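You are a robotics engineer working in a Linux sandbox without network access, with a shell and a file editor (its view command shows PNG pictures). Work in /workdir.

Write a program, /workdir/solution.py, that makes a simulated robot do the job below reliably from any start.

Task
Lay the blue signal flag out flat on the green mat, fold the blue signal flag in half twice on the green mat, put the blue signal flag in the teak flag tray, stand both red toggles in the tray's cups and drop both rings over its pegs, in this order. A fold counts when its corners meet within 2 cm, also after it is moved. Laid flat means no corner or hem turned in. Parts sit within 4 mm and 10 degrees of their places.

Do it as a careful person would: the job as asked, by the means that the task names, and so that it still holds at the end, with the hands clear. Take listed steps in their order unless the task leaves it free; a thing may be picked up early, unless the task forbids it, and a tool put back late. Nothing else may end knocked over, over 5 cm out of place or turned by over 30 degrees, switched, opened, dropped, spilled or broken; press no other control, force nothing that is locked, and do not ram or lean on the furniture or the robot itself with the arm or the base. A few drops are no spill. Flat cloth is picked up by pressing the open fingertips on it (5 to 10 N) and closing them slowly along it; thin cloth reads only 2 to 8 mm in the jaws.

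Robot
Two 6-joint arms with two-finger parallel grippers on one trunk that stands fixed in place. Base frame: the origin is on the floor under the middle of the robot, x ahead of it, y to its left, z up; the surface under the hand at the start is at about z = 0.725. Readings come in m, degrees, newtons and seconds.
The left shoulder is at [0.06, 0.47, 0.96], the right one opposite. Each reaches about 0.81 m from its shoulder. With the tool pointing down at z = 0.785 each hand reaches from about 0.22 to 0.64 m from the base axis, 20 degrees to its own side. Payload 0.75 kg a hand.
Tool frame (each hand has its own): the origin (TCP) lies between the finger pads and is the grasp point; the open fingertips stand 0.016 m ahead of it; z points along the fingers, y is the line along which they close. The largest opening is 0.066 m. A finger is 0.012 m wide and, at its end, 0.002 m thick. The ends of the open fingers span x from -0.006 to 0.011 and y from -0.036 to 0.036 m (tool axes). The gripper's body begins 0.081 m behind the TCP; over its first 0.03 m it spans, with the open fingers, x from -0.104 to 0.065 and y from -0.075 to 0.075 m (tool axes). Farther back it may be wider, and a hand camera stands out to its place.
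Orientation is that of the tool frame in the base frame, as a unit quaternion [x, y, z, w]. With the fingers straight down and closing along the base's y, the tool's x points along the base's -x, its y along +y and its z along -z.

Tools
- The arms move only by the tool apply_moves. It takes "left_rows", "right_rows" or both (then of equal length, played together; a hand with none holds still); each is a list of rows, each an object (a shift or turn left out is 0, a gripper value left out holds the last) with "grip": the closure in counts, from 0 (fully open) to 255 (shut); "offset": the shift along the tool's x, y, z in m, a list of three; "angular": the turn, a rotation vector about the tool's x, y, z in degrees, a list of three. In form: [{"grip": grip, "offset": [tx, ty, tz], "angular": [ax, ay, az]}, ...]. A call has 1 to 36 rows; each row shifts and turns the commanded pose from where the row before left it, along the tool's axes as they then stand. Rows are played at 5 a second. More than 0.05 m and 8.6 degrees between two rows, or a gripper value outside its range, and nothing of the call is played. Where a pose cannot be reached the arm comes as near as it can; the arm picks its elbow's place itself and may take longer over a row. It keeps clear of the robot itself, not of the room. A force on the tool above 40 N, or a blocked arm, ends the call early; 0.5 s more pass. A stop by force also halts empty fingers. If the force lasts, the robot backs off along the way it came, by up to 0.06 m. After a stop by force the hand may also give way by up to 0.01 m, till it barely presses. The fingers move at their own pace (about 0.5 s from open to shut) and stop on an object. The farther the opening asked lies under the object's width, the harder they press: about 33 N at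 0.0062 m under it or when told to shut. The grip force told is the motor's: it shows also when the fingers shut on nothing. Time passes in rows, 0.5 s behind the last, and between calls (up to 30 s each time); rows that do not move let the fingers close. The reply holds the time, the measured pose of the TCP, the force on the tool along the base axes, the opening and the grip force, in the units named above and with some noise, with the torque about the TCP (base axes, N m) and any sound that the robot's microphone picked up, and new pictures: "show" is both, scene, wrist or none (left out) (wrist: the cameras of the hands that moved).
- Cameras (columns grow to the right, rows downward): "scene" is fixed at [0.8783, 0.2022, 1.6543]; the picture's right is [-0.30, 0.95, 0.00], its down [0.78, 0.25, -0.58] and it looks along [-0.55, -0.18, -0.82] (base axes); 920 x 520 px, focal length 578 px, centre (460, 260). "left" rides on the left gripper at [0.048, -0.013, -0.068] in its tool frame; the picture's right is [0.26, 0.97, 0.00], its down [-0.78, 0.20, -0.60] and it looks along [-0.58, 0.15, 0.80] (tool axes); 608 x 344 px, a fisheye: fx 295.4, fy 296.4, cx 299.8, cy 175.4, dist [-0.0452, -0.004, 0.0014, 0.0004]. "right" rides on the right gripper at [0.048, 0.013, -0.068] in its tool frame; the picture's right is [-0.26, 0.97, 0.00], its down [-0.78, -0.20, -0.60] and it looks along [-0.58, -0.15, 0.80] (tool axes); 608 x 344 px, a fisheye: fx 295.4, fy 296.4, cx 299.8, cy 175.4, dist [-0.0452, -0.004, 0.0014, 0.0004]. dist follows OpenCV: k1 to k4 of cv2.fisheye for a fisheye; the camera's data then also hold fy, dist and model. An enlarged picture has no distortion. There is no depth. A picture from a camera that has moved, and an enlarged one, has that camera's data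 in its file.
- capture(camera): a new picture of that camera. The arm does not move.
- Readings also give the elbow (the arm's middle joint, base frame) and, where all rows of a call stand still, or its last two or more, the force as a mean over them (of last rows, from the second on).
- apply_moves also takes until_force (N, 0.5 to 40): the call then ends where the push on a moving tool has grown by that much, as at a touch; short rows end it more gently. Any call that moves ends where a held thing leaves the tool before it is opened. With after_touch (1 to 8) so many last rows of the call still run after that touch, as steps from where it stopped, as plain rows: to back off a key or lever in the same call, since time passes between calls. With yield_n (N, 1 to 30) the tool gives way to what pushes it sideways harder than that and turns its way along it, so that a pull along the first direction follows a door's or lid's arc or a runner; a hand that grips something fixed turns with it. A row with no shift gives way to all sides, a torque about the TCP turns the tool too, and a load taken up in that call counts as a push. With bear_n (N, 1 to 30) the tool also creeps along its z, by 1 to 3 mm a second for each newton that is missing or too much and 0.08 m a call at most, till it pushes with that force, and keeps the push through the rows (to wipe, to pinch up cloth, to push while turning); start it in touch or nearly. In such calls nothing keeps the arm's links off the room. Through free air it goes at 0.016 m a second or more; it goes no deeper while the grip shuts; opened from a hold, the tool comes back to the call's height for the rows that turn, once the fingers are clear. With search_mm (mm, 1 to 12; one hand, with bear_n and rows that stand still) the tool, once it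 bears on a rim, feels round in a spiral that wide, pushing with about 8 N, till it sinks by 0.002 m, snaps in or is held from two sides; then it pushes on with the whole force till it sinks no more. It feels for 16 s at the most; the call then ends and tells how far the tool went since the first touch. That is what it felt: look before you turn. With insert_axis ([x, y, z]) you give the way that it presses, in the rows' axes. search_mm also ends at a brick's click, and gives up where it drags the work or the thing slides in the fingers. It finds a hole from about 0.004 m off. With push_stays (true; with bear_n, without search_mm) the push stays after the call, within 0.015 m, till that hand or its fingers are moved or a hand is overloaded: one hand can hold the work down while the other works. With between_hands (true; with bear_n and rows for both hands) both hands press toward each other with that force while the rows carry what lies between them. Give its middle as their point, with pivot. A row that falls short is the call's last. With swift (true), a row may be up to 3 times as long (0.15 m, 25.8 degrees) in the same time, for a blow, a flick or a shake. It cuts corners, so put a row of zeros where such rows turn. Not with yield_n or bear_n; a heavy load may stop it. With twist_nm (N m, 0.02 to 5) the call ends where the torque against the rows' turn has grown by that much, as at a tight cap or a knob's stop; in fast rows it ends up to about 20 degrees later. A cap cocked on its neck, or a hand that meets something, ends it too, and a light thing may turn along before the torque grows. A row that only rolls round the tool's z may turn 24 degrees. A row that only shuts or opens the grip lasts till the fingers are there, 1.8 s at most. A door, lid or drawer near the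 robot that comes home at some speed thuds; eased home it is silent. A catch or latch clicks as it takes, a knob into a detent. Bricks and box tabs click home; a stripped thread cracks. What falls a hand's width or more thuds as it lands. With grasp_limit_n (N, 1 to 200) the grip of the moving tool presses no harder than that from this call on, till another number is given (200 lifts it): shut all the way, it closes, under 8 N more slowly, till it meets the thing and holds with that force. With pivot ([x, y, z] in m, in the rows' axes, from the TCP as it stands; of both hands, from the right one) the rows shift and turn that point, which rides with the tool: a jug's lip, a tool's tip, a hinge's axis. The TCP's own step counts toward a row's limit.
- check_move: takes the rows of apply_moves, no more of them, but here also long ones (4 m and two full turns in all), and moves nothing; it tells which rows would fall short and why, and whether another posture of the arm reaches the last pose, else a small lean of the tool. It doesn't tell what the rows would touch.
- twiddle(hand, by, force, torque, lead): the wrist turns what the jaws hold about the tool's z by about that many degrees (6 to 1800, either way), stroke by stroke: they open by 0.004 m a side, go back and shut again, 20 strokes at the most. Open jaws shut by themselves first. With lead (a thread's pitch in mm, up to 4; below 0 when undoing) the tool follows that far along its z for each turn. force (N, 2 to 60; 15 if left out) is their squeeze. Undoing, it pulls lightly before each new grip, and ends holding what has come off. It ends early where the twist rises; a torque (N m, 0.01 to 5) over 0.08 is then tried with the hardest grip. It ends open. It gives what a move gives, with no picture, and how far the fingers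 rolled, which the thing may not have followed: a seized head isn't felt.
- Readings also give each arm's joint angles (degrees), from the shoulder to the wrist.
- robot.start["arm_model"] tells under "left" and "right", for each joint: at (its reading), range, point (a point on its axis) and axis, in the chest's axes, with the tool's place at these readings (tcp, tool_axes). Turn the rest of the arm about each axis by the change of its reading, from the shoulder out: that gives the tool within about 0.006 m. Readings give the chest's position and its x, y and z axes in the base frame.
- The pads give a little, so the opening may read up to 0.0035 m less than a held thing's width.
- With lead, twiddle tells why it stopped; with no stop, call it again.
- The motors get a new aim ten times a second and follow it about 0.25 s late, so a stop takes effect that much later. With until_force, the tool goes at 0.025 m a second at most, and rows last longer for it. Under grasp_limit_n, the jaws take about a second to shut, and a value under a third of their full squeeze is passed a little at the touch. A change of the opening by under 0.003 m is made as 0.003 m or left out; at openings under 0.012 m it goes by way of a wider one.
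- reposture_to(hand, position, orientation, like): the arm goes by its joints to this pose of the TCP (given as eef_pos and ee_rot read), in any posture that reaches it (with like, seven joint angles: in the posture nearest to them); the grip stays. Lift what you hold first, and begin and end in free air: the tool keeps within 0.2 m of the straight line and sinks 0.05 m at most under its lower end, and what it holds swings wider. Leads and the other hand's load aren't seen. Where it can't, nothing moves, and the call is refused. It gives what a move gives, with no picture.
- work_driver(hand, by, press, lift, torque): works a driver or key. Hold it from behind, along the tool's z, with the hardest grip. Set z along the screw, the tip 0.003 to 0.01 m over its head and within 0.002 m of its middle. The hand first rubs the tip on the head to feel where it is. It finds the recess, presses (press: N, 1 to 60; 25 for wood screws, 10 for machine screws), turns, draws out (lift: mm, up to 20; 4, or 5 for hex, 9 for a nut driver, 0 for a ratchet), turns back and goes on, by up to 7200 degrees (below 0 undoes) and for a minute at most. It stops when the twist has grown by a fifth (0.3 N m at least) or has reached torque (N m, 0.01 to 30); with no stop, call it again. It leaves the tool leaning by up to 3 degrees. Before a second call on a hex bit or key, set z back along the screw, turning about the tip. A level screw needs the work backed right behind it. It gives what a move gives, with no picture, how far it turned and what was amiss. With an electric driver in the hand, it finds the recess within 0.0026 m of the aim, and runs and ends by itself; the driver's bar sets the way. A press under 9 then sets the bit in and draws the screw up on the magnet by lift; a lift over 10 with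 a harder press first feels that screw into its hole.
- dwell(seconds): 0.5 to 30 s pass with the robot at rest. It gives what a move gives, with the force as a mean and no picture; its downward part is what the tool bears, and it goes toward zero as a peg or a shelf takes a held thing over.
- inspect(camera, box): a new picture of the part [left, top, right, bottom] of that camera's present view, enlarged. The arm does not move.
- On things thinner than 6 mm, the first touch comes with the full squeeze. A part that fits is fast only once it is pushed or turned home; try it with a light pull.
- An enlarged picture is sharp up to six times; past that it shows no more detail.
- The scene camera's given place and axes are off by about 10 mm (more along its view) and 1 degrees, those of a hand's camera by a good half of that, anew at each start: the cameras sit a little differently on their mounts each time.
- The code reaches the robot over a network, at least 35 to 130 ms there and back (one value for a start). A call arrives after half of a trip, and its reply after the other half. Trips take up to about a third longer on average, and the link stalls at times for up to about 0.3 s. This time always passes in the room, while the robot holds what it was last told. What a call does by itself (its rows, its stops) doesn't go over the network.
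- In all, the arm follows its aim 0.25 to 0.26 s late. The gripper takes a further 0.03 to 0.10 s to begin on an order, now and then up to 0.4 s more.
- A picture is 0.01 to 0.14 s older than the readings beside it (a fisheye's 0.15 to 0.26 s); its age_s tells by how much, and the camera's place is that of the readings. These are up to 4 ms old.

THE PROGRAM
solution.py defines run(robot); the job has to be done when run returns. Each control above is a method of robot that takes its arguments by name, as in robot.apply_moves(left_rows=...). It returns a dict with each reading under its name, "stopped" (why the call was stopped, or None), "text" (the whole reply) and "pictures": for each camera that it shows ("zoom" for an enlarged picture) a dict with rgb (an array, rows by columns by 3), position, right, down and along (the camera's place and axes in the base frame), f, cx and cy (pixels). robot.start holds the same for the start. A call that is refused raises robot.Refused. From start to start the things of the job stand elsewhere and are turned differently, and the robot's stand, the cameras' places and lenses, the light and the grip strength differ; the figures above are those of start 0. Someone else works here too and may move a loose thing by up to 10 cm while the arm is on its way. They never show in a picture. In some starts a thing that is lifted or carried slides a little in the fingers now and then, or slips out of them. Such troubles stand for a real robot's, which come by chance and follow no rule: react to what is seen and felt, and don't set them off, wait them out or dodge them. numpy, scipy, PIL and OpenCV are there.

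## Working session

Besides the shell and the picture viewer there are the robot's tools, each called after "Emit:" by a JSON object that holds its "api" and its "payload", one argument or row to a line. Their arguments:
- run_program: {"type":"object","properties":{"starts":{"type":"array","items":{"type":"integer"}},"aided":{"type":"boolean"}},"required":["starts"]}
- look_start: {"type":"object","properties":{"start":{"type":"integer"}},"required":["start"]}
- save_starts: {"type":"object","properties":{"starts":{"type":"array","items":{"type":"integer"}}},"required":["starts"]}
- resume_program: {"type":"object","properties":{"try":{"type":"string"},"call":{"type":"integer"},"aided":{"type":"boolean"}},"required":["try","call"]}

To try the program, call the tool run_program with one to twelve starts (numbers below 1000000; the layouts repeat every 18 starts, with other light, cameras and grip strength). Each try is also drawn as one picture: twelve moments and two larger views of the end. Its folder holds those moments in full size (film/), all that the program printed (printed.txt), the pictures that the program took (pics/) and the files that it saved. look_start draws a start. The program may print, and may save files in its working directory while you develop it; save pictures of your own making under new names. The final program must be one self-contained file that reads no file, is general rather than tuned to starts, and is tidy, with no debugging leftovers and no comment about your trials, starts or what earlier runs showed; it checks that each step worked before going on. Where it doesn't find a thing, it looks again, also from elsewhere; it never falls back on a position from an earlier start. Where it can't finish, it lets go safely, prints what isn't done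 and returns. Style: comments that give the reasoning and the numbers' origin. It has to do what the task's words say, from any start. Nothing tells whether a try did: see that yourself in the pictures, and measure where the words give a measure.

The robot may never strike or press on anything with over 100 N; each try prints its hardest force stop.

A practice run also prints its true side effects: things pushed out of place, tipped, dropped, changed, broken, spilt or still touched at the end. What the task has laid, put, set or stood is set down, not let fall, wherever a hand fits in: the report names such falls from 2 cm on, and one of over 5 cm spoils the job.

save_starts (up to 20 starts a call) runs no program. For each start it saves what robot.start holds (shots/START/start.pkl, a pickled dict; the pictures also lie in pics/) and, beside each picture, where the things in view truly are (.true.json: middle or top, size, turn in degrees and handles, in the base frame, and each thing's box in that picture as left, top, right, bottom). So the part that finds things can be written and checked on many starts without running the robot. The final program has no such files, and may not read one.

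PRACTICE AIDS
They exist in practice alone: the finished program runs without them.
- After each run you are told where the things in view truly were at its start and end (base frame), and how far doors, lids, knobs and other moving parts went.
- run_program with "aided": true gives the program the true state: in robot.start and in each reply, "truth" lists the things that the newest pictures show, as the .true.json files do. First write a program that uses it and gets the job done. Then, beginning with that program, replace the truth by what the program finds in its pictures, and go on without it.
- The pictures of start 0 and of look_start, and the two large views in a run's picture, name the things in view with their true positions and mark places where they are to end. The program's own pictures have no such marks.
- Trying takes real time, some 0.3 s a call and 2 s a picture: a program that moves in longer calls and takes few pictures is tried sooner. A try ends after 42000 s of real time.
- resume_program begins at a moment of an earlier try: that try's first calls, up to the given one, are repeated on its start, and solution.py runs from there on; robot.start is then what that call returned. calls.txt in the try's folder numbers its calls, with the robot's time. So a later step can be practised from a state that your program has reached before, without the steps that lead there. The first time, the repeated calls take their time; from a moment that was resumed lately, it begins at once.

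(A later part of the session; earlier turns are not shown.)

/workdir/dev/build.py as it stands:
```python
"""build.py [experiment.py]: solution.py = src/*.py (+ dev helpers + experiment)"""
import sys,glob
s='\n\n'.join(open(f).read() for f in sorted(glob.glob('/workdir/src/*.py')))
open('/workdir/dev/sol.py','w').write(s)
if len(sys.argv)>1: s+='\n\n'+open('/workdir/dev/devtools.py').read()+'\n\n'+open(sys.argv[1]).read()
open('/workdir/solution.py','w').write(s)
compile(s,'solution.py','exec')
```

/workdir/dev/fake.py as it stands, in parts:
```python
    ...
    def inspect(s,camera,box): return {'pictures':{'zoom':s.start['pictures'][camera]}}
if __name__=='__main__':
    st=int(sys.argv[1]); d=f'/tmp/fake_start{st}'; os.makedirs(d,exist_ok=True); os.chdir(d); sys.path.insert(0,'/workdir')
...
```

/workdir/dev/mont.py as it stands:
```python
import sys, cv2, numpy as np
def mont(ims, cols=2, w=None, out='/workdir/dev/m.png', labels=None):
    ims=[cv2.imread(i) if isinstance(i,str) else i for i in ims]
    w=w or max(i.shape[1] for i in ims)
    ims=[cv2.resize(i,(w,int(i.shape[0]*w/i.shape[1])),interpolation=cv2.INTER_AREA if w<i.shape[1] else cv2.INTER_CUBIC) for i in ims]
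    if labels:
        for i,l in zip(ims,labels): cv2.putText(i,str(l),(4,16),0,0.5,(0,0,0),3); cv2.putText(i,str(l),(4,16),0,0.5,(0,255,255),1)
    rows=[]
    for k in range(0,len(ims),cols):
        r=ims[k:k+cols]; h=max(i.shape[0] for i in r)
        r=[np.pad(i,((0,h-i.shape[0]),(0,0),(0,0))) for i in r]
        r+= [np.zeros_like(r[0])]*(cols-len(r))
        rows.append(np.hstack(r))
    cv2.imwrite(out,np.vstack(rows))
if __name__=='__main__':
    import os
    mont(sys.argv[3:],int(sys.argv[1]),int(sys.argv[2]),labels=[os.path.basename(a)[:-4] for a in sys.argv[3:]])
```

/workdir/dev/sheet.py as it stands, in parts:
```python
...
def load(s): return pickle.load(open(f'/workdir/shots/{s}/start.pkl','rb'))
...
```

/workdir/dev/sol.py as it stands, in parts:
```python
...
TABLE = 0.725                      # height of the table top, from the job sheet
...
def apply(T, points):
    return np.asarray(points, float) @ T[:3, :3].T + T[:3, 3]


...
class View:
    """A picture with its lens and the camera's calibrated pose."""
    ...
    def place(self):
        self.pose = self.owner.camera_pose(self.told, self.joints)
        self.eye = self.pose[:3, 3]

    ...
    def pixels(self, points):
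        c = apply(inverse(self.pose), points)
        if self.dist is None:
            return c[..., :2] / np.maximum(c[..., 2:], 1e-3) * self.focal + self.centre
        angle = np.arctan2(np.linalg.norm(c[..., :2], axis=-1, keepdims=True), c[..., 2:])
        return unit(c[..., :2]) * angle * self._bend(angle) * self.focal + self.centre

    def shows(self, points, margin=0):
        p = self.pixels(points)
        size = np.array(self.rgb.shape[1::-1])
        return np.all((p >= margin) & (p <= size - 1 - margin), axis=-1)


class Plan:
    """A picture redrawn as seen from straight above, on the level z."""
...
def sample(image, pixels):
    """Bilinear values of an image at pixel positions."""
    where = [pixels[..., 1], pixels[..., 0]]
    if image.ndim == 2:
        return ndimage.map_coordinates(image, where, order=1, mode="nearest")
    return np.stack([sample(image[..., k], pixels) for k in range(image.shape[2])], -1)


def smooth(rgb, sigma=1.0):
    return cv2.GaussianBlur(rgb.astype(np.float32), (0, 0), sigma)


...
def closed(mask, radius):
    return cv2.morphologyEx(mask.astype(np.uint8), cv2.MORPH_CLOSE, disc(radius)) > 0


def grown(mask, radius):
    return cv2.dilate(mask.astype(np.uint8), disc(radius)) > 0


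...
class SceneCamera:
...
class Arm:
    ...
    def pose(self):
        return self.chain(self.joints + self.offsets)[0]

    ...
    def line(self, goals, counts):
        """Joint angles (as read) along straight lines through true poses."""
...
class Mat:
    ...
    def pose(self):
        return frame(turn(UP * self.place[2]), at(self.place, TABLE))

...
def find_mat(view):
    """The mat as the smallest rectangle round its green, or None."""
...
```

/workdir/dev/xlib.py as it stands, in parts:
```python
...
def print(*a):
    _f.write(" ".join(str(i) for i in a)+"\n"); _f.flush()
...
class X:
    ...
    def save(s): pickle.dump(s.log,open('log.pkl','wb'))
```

View /workdir/dev/m.png

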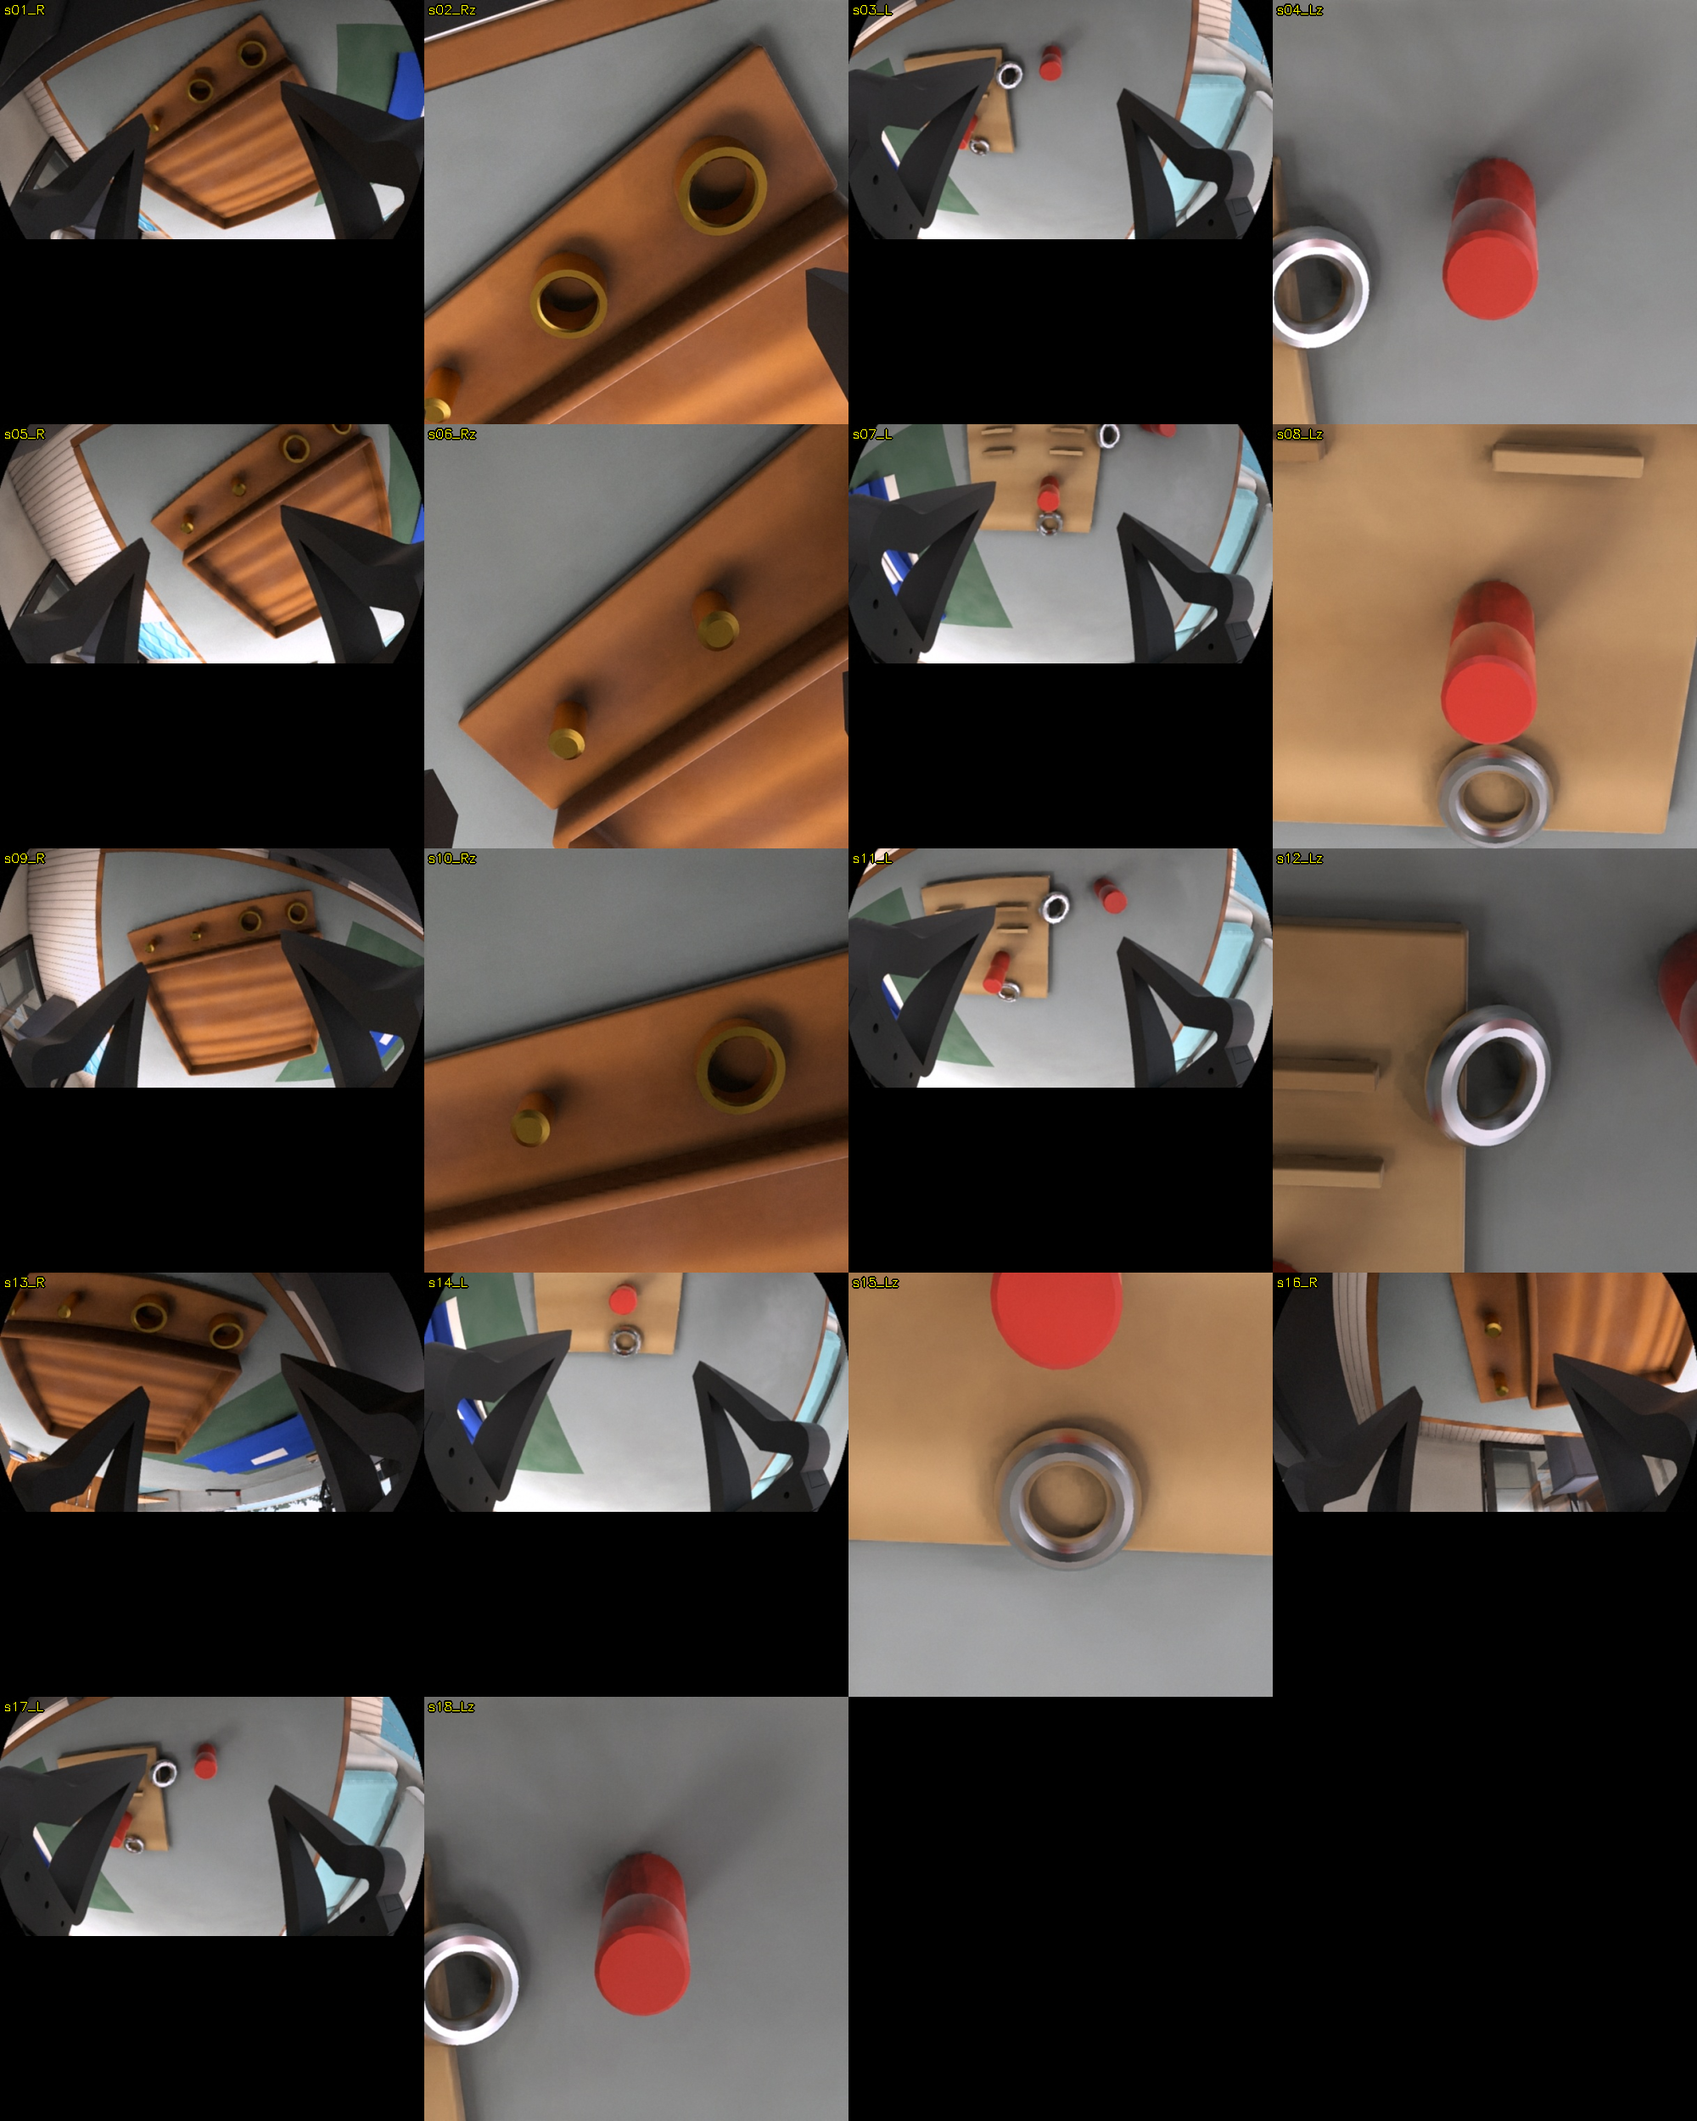

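```bash
cd /workdir; python3 dev/mont.py 4 420 runs/008_start0/s*hand.jpg
```

```text
(no output)
```

View /workdir/dev/m.png

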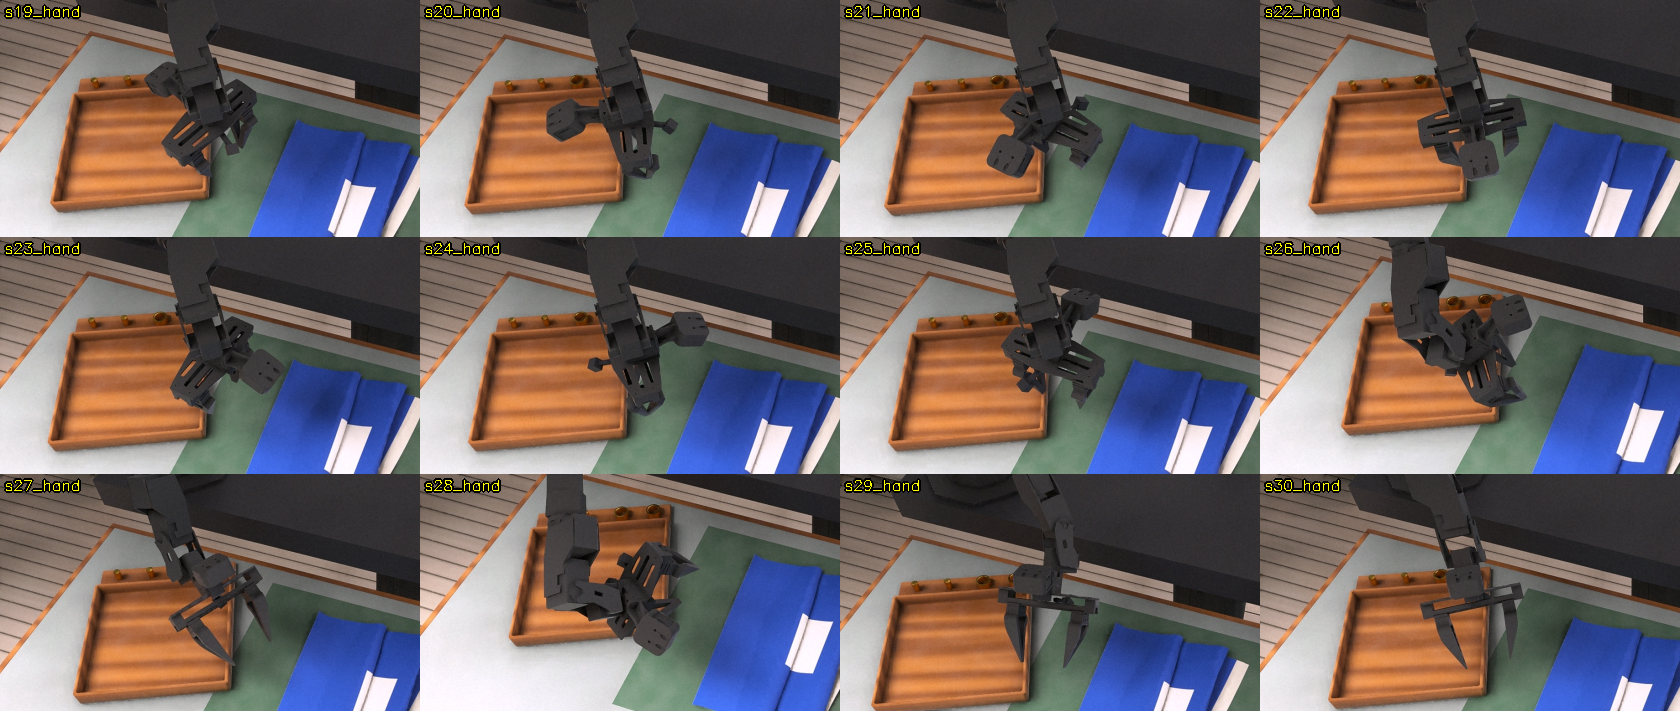

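```bash
cd /workdir; python3 dev/build.py; cat > dev/carve.py <<'E'
import pickle,sys,numpy as np,cv2
sys.path.insert(0,'/workdir/dev'); from sol import *
def mk(d):
    v=View.__new__(View); v.rgb=d['rgb'].astype(np.float32); v.focal=d['focal']; v.centre=d['centre']; v.dist=d['dist']; v.pose=d['pose']; v.eye=v.pose[:3,3]; return v
if __name__=='__main__':
    g=np.stack(np.meshgrid(np.arange(-.14,.09,.002),np.arange(-.1,.1,.002),np.arange(-.24,.03,.002),indexing='ij'),-1)
    bad=np.zeros(g.shape[:3],int)
    for s in (0,108,18):
        out,parts=pickle.load(open(f'/workdir/runs/008_start{s}/hand.pkl','rb'))
        for d,T in out:
            v=mk(d); rgb=smooth(v.rgb); mx=rgb.max(2); mn=rgb.min(2)
            fg=(mx<110)&(mx-mn<0.22*mx+6)
            fg=grown(closed(fg,2),1)
            p=v.pixels(apply(T,g)); ins=v.shows(apply(T,g))
            p=np.clip(p.round().astype(int),0,np.array(fg.shape[::-1])-1)
            bad+=ins&~fg[p[...,1],p[...,0]]
    H=bad<=1
    np.save('/workdir/dev/hull.npy',g[H])
    ims=[]
    for ax,(a,b) in ((1,(0,2)),(0,(1,2)),(2,(0,1))):
        im=np.clip(H.sum(ax)*8+H.any(ax)*60,0,255).astype(np.uint8).T
        im=cv2.cvtColor(cv2.resize(im,None,fx=5,fy=5,interpolation=0),cv2.COLOR_GRAY2BGR)
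        o=g[0,0,0]
        for t in np.arange(-.24,.1,.02):
            u=int((t-o[a])/.002*5); w=int((t-o[b])/.002*5)
            cv2.line(im,(u,0),(u,2000),(0,90,0)); cv2.line(im,(0,w),(2000,w),(0,90,0))
            cv2.putText(im,str(round(t*1000)),(u,10),0,.35,(0,255,255)); cv2.putText(im,str(round(t*1000)),(0,w),0,.35,(0,255,255))
        ims.append(np.pad(im,((0,680-im.shape[0]),(0,0),(0,0))))
    cv2.imwrite('/workdir/dev/m.png',np.hstack(ims))
E
python3 dev/carve.py
```

```text
(no output)
```

View /workdir/dev/m.png

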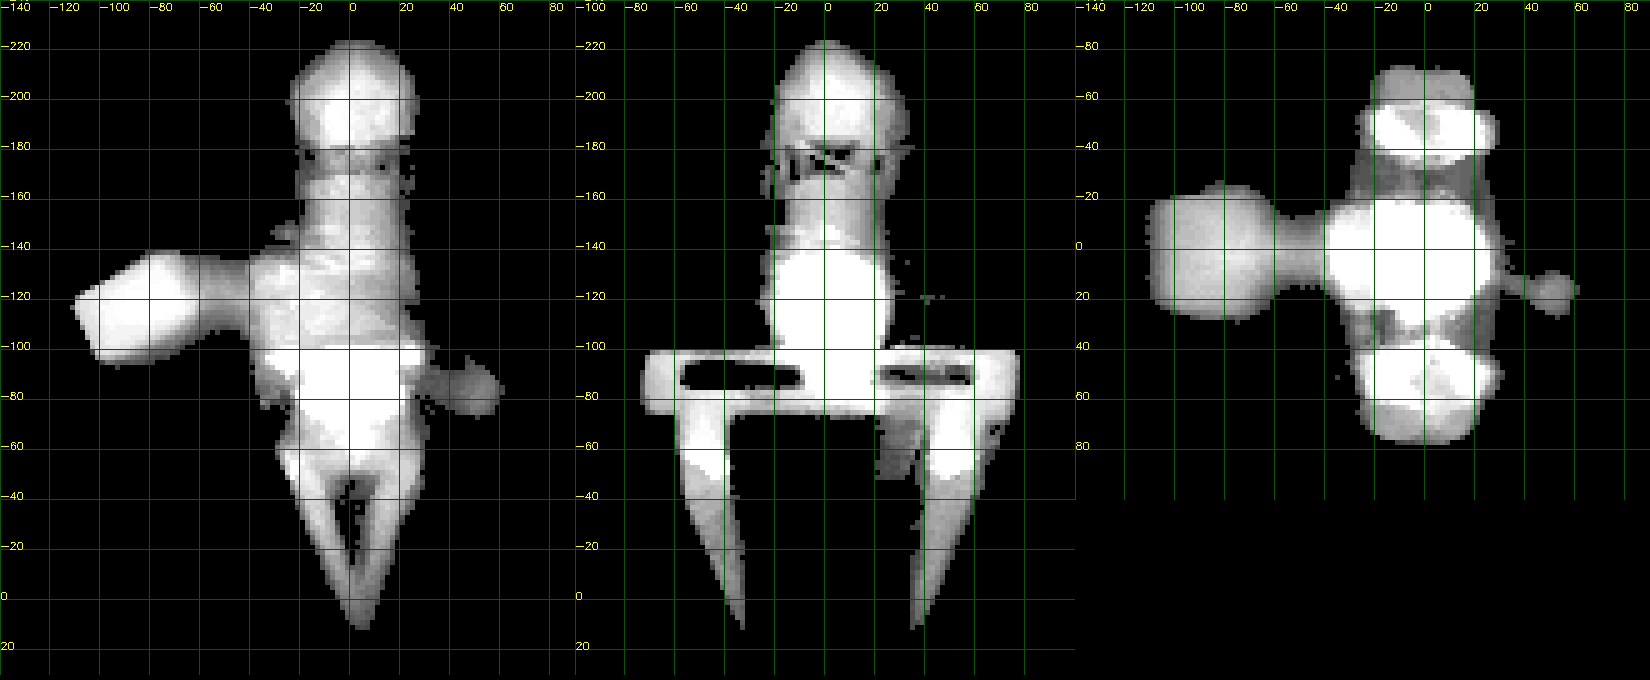

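```bash
cd /workdir; cat runs/007_start0/log.txt | cut -c1-200; grep -h "^bear\|^down\|^shut" runs/007_start{18,36,54}/log.txt | cut -c1-140
```

```text
V 0 mat [0.4198 0.0059 0.0075] [0.0048 0.0009]
above    l t23.7 tip [0.3986 0.1043 0.7558] err [ 0.6 -5.4  0.8] F [-4.6  3.9  1.7] w 0.0659 0.0 
above    r t23.7 tip [ 0.3951 -0.084   0.7559] err [2.8 4.9 0.9] F [-3.1 -3.   2.3] w 0.0659 0.1 
down     l t24.9 tip [0.4014 0.1048 0.7292] err [ 3.4 -4.9  2.2] F [-0.8  0.   0.9] w 0.0659 0.0 
down     r t24.9 tip [ 0.3945 -0.0861  0.7276] err [2.3 2.8 0.6] F [0.5 1.  2. ] w 0.0659 0.0 
bear     l t26.0 tip [0.4023 0.1049 0.727 ] err [ 4.3 -4.8  2. ] F [-3.5  2.8  8.7] w 0.0659 0.1 
bear     r t26.0 tip [ 0.3943 -0.0871  0.7263] err [2.  1.7 1.3] F [-0.5  0.4  8.2] w 0.0659 0.0 
insets 0.015961775771437887 0.02167280683910497
drag     l t28.2 tip [0.3971 0.1741 0.7268] err [ 2.1 -3.9 -0.2] F [ 4.2 -4.2  3.6] w 0.0659 0.0 
drag     r t28.2 tip [ 0.3948 -0.1592  0.7261] err [-0.2  1.2 -0.3] F [5.7 5.3 3.3] w 0.0659 0.0 
   flag  [[0.27, 0.195, 0.725], [0.268, -0.182, 0.735], [0.567, -0.181, 0.725], [0.564, 0.15, 0.74]] open 0.97 top 0.755
drag     l t29.2 tip [0.3967 0.1747 0.7269] err [ 1.7 -3.3  0.1] F [ 5.9 -4.   3.9] w 0.0657 0.2 
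drag     r t29.2 tip [ 0.3948 -0.1596  0.7261] err [-0.2  0.8  0. ] F [1.6 2.9 2.6] w 0.0659 0.2 
   flag  [[0.269, 0.194, 0.725], [0.268, -0.182, 0.735], [0.567, -0.181, 0.725], [0.564, 0.155, 0.739]] open 0.97 top 0.755
up       l t30.4 tip [0.4    0.1701 0.7852] err [ 3.3 -4.6 -1.7] F [-1.3  0.8 -3.4] w 0.0659 0.0 
up       r t30.4 tip [ 0.3954 -0.1593  0.7828] err [ 0.6  0.3 -3.2] F [-1.  -0.5 -4.1] w 0.0659 0.1 
   flag FLAT [[0.267, 0.192, 0.725], [0.266, -0.184, 0.735], [0.566, -0.184, 0.725], [0.564, 0.169, 0.737]] open 0.99 top 0.749
above    l t32.2 tip [0.4204 0.1605 0.7554] err [ 0.1 -1.   0.4] F [ 0.9 -1.6  2.7] w 0.0659 0.1 
above    r t32.2 tip [ 0.422  -0.1622  0.758 ] err [1.3 0.8 3. ] F [0.4 1.2 1.5] w 0.0659 0.0 
down     l t33.6 tip [0.4215 0.1609 0.7278] err [ 1.1 -0.5  0.8] F [-2.8  1.1  2.3] w 0.0659 0.1 
down     r t33.6 tip [ 0.4191 -0.164   0.7253] err [-1.6 -0.9 -1.7] F [-4.1 -2.7  4.5] w 0.0659 0.2 
bear     l t34.8 tip [0.4209 0.1611 0.726 ] err [ 0.6 -0.3  1. ] F [-1.2  1.2  5. ] w 0.0659 0.1 
bear     r t34.8 tip [ 0.4203 -0.1632  0.7251] err [-0.4 -0.1  0.1] F [-2.9 -1.9 13.1] w 0.0659 0.1 
shut     l t38.6 tip [0.4212 0.1615 0.7258] err  F [-1.   0.7 10.8] w 0.0017 33.0 
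shut     r t38.6 tip [ 0.421  -0.1634  0.7249] err  F [-1.5 -1.2 14.2] w 0.0017 33.1 
   flag shut [[0.298, 0.19, 0.725], [0.306, -0.187, 0.735], [0.534, -0.188, 0.725], [0.522, 0.184, 0.744]] open 0.8 top 0.747
   GAPS shut 03 [224.  -6.  19.] 12 [228.  -1. -10.] 01 [   8. -377.   10.] 32 [  12. -372.  -19.]
lift     l t41.2 tip [0.4187 0.1626 0.8597] err [-1.6  1.1 -5.3] F [-0.5 -0.3 -3.4] w 0.0017 32.4 
lift     r t41.2 tip [ 0.4186 -0.1656  0.8584] err [-2.1 -2.5 -6.6] F [-0.8 -1.1 -2.9] w 0.0017 33.0 
   flag fold1top [[0.394, 0.188, 0.754], [0.395, -0.179, 0.754], [0.416, -0.183, 0.736], [0.428, 0.176, 0.75]] open 0.12 top 0.876
   GAPS fold1top 03 [ 34. -12.  -4.] 12 [ 21.  -4. -18.] 01 [   1. -367.    0.] 32 [ -12. -359.  -14.]
   flag fold1touch [[0.426, 0.183, 0.727], [0.445, -0.171, 0.726], [0.488, -0.173, 0.725], [0.473, 0.171, 0.726]] open 0.2 top 0.849
   GAPS fold1touch 03 [ 47. -12.  -1.] 12 [43. -2. -1.] 01 [  19. -354.   -1.] 32 [  15. -344.   -1.]
laid     l t46.0 tip [0.3325 0.1627 0.7431] err [4.2 1.3 6.1] F [ 1.  -1.5  1.6] w 0.0017 33.4 
laid     r t46.0 tip [ 0.3337 -0.1645  0.7445] err [ 5.  -1.3  7.5] F [1.1 2.6 1.7] w 0.0017 33.2 
   flag fold1laid [[0.434, 0.187, 0.731], [0.428, -0.187, 0.725], [0.449, -0.185, 0.725], [0.437, 0.184, 0.734]] open 0.44 top 0.757
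   GAPS fold1laid 03 [ 3. -3.  3.] 12 [21.  2.  0.] 01 [  -6. -374.   -6.] 32 [  12. -369.   -9.]
   flag FOLD1 [[0.433, 0.187, 0.731], [0.428, -0.185, 0.725], [0.448, -0.184, 0.725], [0.435, 0.183, 0.737]] open 0.46 top 0.74
   GAPS FOLD1 03 [ 2. -4.  6.] 12 [20.  1.  0.] 01 [  -5. -372.   -6.] 32 [  13. -367.  -12.]
above    r t53.9 tip [0.3698 0.0025 0.7704] err [0.5 2.  0.4] F [0.7 2.4 1. ] w 0.0657 0.1 
down     r t55.4 tip [ 0.368  -0.0023  0.7296] err [-1.3 -2.7 -0.4] F [-3. -3.  2.] w 0.0657 0.1 
bear     r t56.6 tip [ 0.3685 -0.0036  0.7262] err [-0.7 -4.   1.2] F [2.6 4.2 7.5] w 0.0655 0.0 
shut     l t59.2 tip [0.3046 0.1801 0.7621] err  F [ 5.8 -2.6 -5.4] w 0.0198 0.1 
shut     r t59.2 tip [ 0.3677 -0.0044  0.7261] err  F [-0.6  0.   7.9] w 0.0017 29.9 
   flag shut2 [[0.44, 0.151, 0.73], [0.427, -0.152, 0.725], [0.448, -0.152, 0.725], [0.441, 0.147, 0.736]] open 0.37 top 0.773
   GAPS shut2 03 [ 1. -4.  6.] 12 [21.  0.  0.] 01 [ -13. -303.   -5.] 32 [   7. -299.  -11.]
lift     r t62.4 tip [ 0.366  -0.0027  0.9065] err [-3.3 -3.1 -8.5] F [-0.2 -0.5 -2.4] w 0.0017 29.0 
   flag fold2top [[0.357, 0.045, 0.725], [0.35, -0.045, 0.725], [0.441, -0.028, 0.762], [0.4, 0.029, 0.747]] open 0.12 top 0.921
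   GAPS fold2top 03 [ 43. -16.  22.] 12 [91. 17. 37.] 01 [ -7. -90.   0.] 32 [ 41. -57.  15.]
   flag fold2touch [[0.359, 0.102, 0.729], [0.333, 0.04, 0.732], [0.439, 0.021, 0.745], [0.401, 0.073, 0.73]] open 0.12 top 0.905
   GAPS fold2touch 03 [ 42. -29.   1.] 12 [106. -19.  13.] 01 [-26. -62.   3.] 32 [ 38. -52.  15.]
laid     r t68.8 tip [ 0.3669 -0.109   0.7461] err [-3.6  2.6  5.1] F [1.3 0.8 1.2] w 0.0017 29.6 
   flag fold2laid [[0.332, 0.082, 0.731], [0.322, -0.002, 0.741], [0.419, 0.018, 0.742], [0.388, 0.056, 0.729]] open 0.21 top 0.775
   GAPS fold2laid 03 [ 56. -26.  -2.] 12 [97. 20.  1.] 01 [-10. -84.  10.] 32 [ 31. -38.  13.]
   flag FOLD2 [[0.33, 0.081, 0.734], [0.32, -0.002, 0.741], [0.42, 0.017, 0.741], [0.39, 0.054, 0.729]] open 0.21 top 0.768
   GAPS FOLD2 03 [ 60. -27.  -5.] 12 [100.  19.   0.] 01 [-10. -83.   7.] 32 [ 30. -37.  12.]
down     l t26.1 tip [0.4277 0.104  0.7276] err [ 0.2 -1.1  0.6] F [-1.2  0.8  1.8] w 0.0659 0.1 
down     r t26.1 tip [ 0.4215 -0.0876  0.7273] err [-0.7 -0.1  0.3] F [0.4 0.  5.2] w 0.0659 0.1 
bear     l t27.4 tip [0.4277 0.1046 0.727 ] err [ 0.2 -0.6  2. ] F [-0.9 -0.2  8.3] w 0.0658 0.0 
bear     r t27.4 tip [ 0.4217 -0.0878  0.7271] err [-0.5 -0.3  2.1] F [ 2.3  1.9 12. ] w 0.0659 0.1 
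down     l t35.0 tip [0.4263 0.127  0.7273] err [ 0.5 -1.6  0.3] F [-0.2  0.3  1.4] w 0.0659 0.0 
down     r t35.0 tip [ 0.4113 -0.1311  0.7268] err [ 0.3  0.9 -0.2] F [-4.8 -3.6  1.6] w 0.0659 0.1 
bear     l t36.3 tip [0.4271 0.127  0.7263] err [ 1.2 -1.6  1.3] F [-0.3  0.4 11.5] w 0.0658 0.0 
bear     r t36.3 tip [ 0.4118 -0.1307  0.7262] err [0.8 1.4 1.2] F [0.6 0.2 8.4] w 0.0659 0.1 
shut     l t42.1 tip [0.4265 0.1267 0.7262] err  F [-0.7 -1.7 11.2] w 0.0021 2.6 
shut     r t42.1 tip [ 0.412  -0.1308  0.726 ] err  F [-2.1 -1.3 12.6] w 0.0018 24.6 
down     r t61.5 tip [ 0.3457 -0.0015  0.7276] err [-1.1 -2.1 -2.4] F [-4.  -5.9  3.8] w 0.0659 0.1 
bear     r t62.7 tip [ 0.3464 -0.0007  0.7275] err [-0.4 -1.4  2.5] F [ 1.8  3.8 13.5] w 0.0659 0.1 
shut     l t68.5 tip [0.2984 0.3957 0.9367] err  F [ 1.5 -0.2 -1. ] w 0.02 0.2 
shut     r t68.5 tip [ 0.3462 -0.0013  0.7271] err  F [ 1.8  4.2 16.8] w 0.0022 9.7 
down     l t25.5 tip [0.427  0.1049 0.7274] err [ 0.3 -0.4  0.4] F [-5.1  4.6  3.8] w 0.0661 0.1 
down     r t25.5 tip [ 0.4237 -0.0849  0.7284] err [2.4 2.5 1.4] F [0.9 1.2 6.4] w 0.0661 0.1 
bear     l t26.6 tip [0.4282 0.1043 0.7275] err [ 1.5 -0.9  2.5] F [-0.6  0.3  8.2] w 0.0661 0.0 
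bear     r t26.6 tip [ 0.4239 -0.0848  0.7283] err [2.6 2.6 3.3] F [-1.9 -0.9  8.8] w 0.0658 0.1 
down     l t34.0 tip [0.4203 0.1145 0.729 ] err [-2.1 -0.1  2. ] F [-4.6  3.   8.3] w 0.0658 0.1 
down     r t34.0 tip [ 0.4236 -0.0987  0.7296] err [2.7 0.1 2.6] F [-4.8 -2.4  3.5] w 0.0661 0.0 
bear     l t35.2 tip [0.4207 0.1143 0.7289] err [-1.7 -0.3  3.9] F [ 1.8  0.1 13.9] w 0.0658 0.1 
bear     r t35.2 tip [ 0.4249 -0.0976  0.7293] err [4.  1.3 4.3] F [-0.1 -1.1 10.2] w 0.0661 0.1 
shut     l t38.0 tip [0.4207 0.114  0.7289] err  F [ 1.4 -0.7 14.4] w 0.0017 32.5 
shut     r t38.0 tip [ 0.4247 -0.0977  0.729 ] err  F [-1.3 -0.6 10.4] w 0.0017 31.7 
down     r t58.7 tip [0.3823 0.0155 0.7307] err [-0.7 -2.   0.7] F [ 0.  -0.5  1.9] w 0.0658 0.1 
bear     r t59.9 tip [0.3819 0.0146 0.7279] err [-1.1 -2.9  2.9] F [ 1.  -0.2  8.2] w 0.0658 0.6 
shut     l t67.7 tip [0.3046 0.4143 0.9344] err  F [-0.7 -0.5  0.6] w 0.0197 0.0 
shut     r t67.7 tip [0.3804 0.0155 0.7277] err  F [-0.3 -1.3 10.4] w 0.002 31.4 
down     l t24.4 tip [0.3984 0.1082 0.7274] err [ 0.2 -2.   0.4] F [-4.   3.8  2.3] w 0.0659 0.1 
down     r t24.4 tip [ 0.3953 -0.0849  0.7313] err [2.8 3.4 4.3] F [-0.7  0.3  2.1] w 0.0659 0.0 
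bear     l t25.6 tip [0.3988 0.1081 0.727 ] err [ 0.6 -2.1  2. ] F [-4.3  1.2  8.7] w 0.0659 0.1 
bear     r t25.6 tip [ 0.3946 -0.0863  0.7275] err [2.2 2.  2.5] F [1.5 1.  4.1] w 0.0659 0.2 
down     l t33.1 tip [0.4255 0.165  0.7303] err [ 2.7 -1.4  3.3] F [ 0.7 -0.6  1.8] w 0.05 0.1 
down     r t33.1 tip [ 0.4207 -0.1619  0.728 ] err [1.  1.1 1. ] F [0.4 0.7 1.9] w 0.05 0.0 
bear     l t34.3 tip [0.4244 0.1665 0.7261] err [1.6 0.1 1.1] F [ 1.6 -2.3  4.9] w 0.05 0.0 
bear     r t34.3 tip [ 0.4208 -0.1621  0.7261] err [1.1 0.9 1.1] F [-1.1 -1.1  9.4] w 0.05 0.2 
shut     l t40.1 tip [0.4245 0.1673 0.7261] err  F [-0.6 -0.3  8.6] w 0.0019 7.5 
shut     r t40.1 tip [ 0.4203 -0.1618  0.726 ] err  F [ 0.2  1.  12.4] w 0.0033 4.5 
down     r t56.5 tip [ 0.3585 -0.0006  0.7339] err [1.5 2.8 3.9] F [1.5 2.  0.8] w 0.0659 0.1 
bear     r t57.6 tip [ 0.3564 -0.0046  0.727 ] err [-0.6 -1.2  2. ] F [2.  4.2 9.5] w 0.0659 0.1 
shut     l t63.4 tip [0.3045 0.185  0.7629] err  F [ 6.3 -2.6 -6.4] w 0.02 0.0 
shut     r t63.4 tip [ 0.3563 -0.0057  0.7271] err  F [ 1.5  2.  12.9] w 0.0026 9.5 
```

```bash
cd /workdir; ls runs/007_start0; python3 dev/mont.py 4 450 runs/007_start{0,108,162}/s0[1-4]*.jpg
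```

```text
cal.pkl
calls.txt
film
film.png
log.txt
pics
printed.txt
s01_flat.jpg
s02_fold1top.jpg
s03_fold1.jpg
s04_fold2top.jpg
s05_fold2.jpg
s06_Rtop.jpg
solution.py
```

View /workdir/dev/m.png

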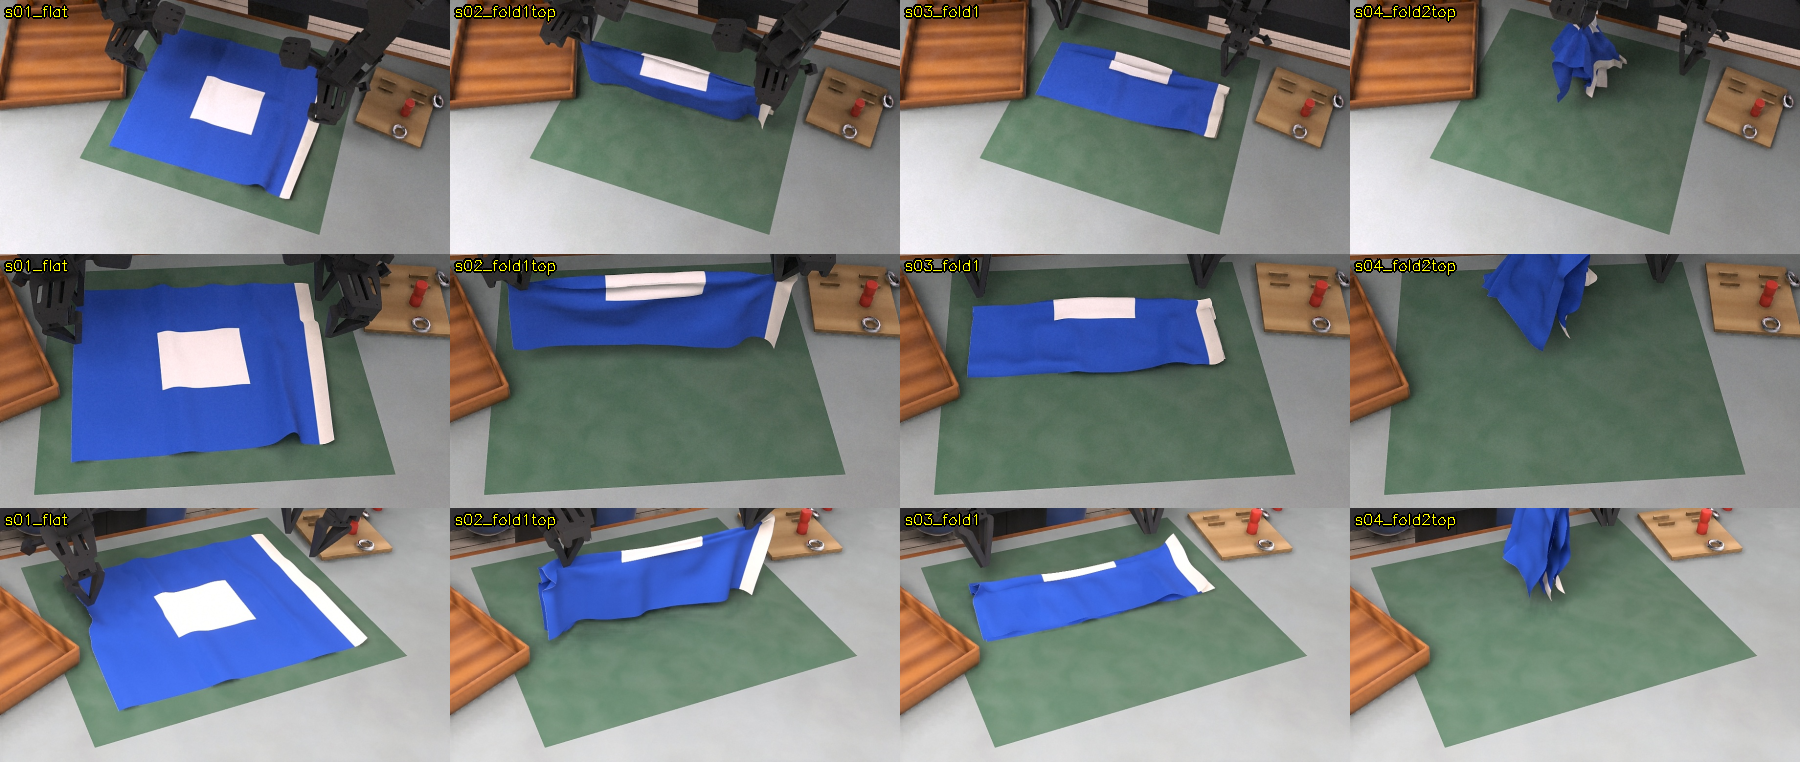

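```bash
cd /workdir; cat > dev/col.py <<'E'
import pickle,sys,json,numpy as np,cv2
sys.path.insert(0,'/workdir/dev'); from sol import *; from mont import mont
ims=[]
for s in range(18):
    st=pickle.load(open(f'/workdir/shots/{s}/start.pkl','rb')); cam=SceneCamera(); v=View(st['pictures']['scene'],cam); mat=find_mat(v)
    p=Plan(v,mat.place[:2]+[0.02,0],np.array([0.24,0.6]),TABLE,0.002)
    def c(x,y): return sample(smooth(v.rgb,1),v.pixels(apply(mat.pose,np.array([[x,y,0]]))))[0].round()
    print(s,v.eye.round(2),'mat',c(0,0.19),'blue',c(0,-0.08),'hoist',c(-0.1,0.12),'sq',c(0.0,0.02),'tableL',c(0.17,0.26),'far',c(0.22,0))
    ims.append(np.clip(p.rgb.transpose(1,0,2)[::-1,::-1,::-1],0,255).astype(np.uint8).copy())
mont(ims,3,600,labels=range(18))
E
python3 dev/col.py
```

```text
0 [0.88 0.2  1.65] mat [76. 96. 75.] blue [ 55.  91. 189.] hoist [207. 197. 177.] sq [190. 182. 169.] tableL [155. 161. 149.] far [189. 197. 186.]
1 [ 0.95 -0.62  1.44] mat [ 83. 117. 102.] blue [ 60. 111. 249.] hoist [ 65.  97. 190.] sq [140. 163. 225.] tableL [163. 184. 188.] far [201. 228. 236.]
2 [1.12 0.11 1.35] mat [ 78. 111. 102.] blue [ 54. 101. 239.] hoist [220. 232. 238.] sq [208. 222. 236.] tableL [153. 176. 188.] far [185. 212. 230.]
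3 [ 1.01 -0.4   1.58] mat [ 95. 121. 100.] blue [ 64. 106. 227.] hoist [253. 246. 227.] sq [254. 253. 251.] tableL [176. 186. 177.] far [208. 220. 214.]
4 [ 1.03 -0.41  1.44] mat [ 76. 103.  82.] blue [ 52.  93. 197.] hoist [205. 202. 187.] sq [219. 219. 214.] tableL [151. 162. 157.] far [180. 195. 189.]
5 [ 0.8  -0.64  1.4 ] mat [ 78. 104.  85.] blue [ 50.  90. 197.] hoist [ 72.  95. 167.] sq [ 93. 115. 185.] tableL [147. 160. 156.] far [162. 175. 174.]
6 [ 0.91 -0.6   1.45] mat [73. 95. 76.] blue [ 44.  81. 175.] hoist [194. 192. 186.] sq [197. 201. 214.] tableL [148. 157. 149.] far [166. 177. 170.]
7 [ 0.97 -0.25  1.46] mat [ 92. 117.  90.] blue [ 57.  99. 204.] hoist [249. 241. 217.] sq [249. 243. 229.] tableL [171. 180. 164.] far [195. 205. 190.]
8 [ 0.77 -0.6   1.55] mat [ 89. 112.  88.] blue [ 63. 100. 206.] hoist [235. 223. 215.] sq [216. 216. 231.] tableL [170. 173. 162.] far [189. 193. 183.]
9 [ 1.03 -0.05  1.59] mat [ 89. 112.  90.] blue [ 56.  96. 201.] hoist [239. 231. 212.] sq [236. 231. 221.] tableL [167. 175. 166.] far [186. 197. 189.]
10 [ 0.19 -0.94  1.37] mat [ 90. 113.  85.] blue [ 57.  96. 198.] hoist [ 46.  79. 164.] sq [ 68.  97. 184.] tableL [169. 174. 159.] far [195. 202. 187.]
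11 [ 0.79 -0.31  1.65] mat [70. 97. 82.] blue [ 48.  91. 206.] hoist [196. 201. 194.] sq [214. 223. 229.] tableL [143. 160. 160.] far [175. 195. 199.]
12 [1.1  0.48 1.89] mat [ 91. 117.  98.] blue [ 61. 106. 231.] hoist [62. 59. 61.] sq [244. 235. 233.] tableL [179. 186. 185.] far [212. 220. 221.]
13 [0.94 0.28 1.53] mat [ 90. 111.  90.] blue [ 56.  94. 203.] hoist [249. 235. 217.] sq [210. 198. 188.] tableL [168. 174. 163.] far [188. 192. 184.]
14 [ 1.34 -0.44  1.75] mat [75. 99. 85.] blue [ 52.  92. 211.] hoist [211. 207. 202.] sq [227. 225. 230.] tableL [152. 163. 165.] far [192. 204. 211.]
15 [1.09 0.26 1.41] mat [ 85. 107.  84.] blue [ 53.  88. 184.] hoist [226. 213. 195.] sq [206. 196. 185.] tableL [155. 158. 146.] far [171. 175. 165.]
16 [ 1.07 -0.14  1.44] mat [ 81. 106.  87.] blue [ 56.  97. 210.] hoist [214. 212. 196.] sq [246. 246. 239.] tableL [163. 177. 170.] far [201. 217. 212.]
17 [1.07 0.59 1.8 ] mat [ 80. 105.  85.] blue [ 54.  91. 196.] hoist [216. 214. 204.] sq [205. 201. 196.] tableL [156. 164. 160.] far [177. 186. 184.]
```

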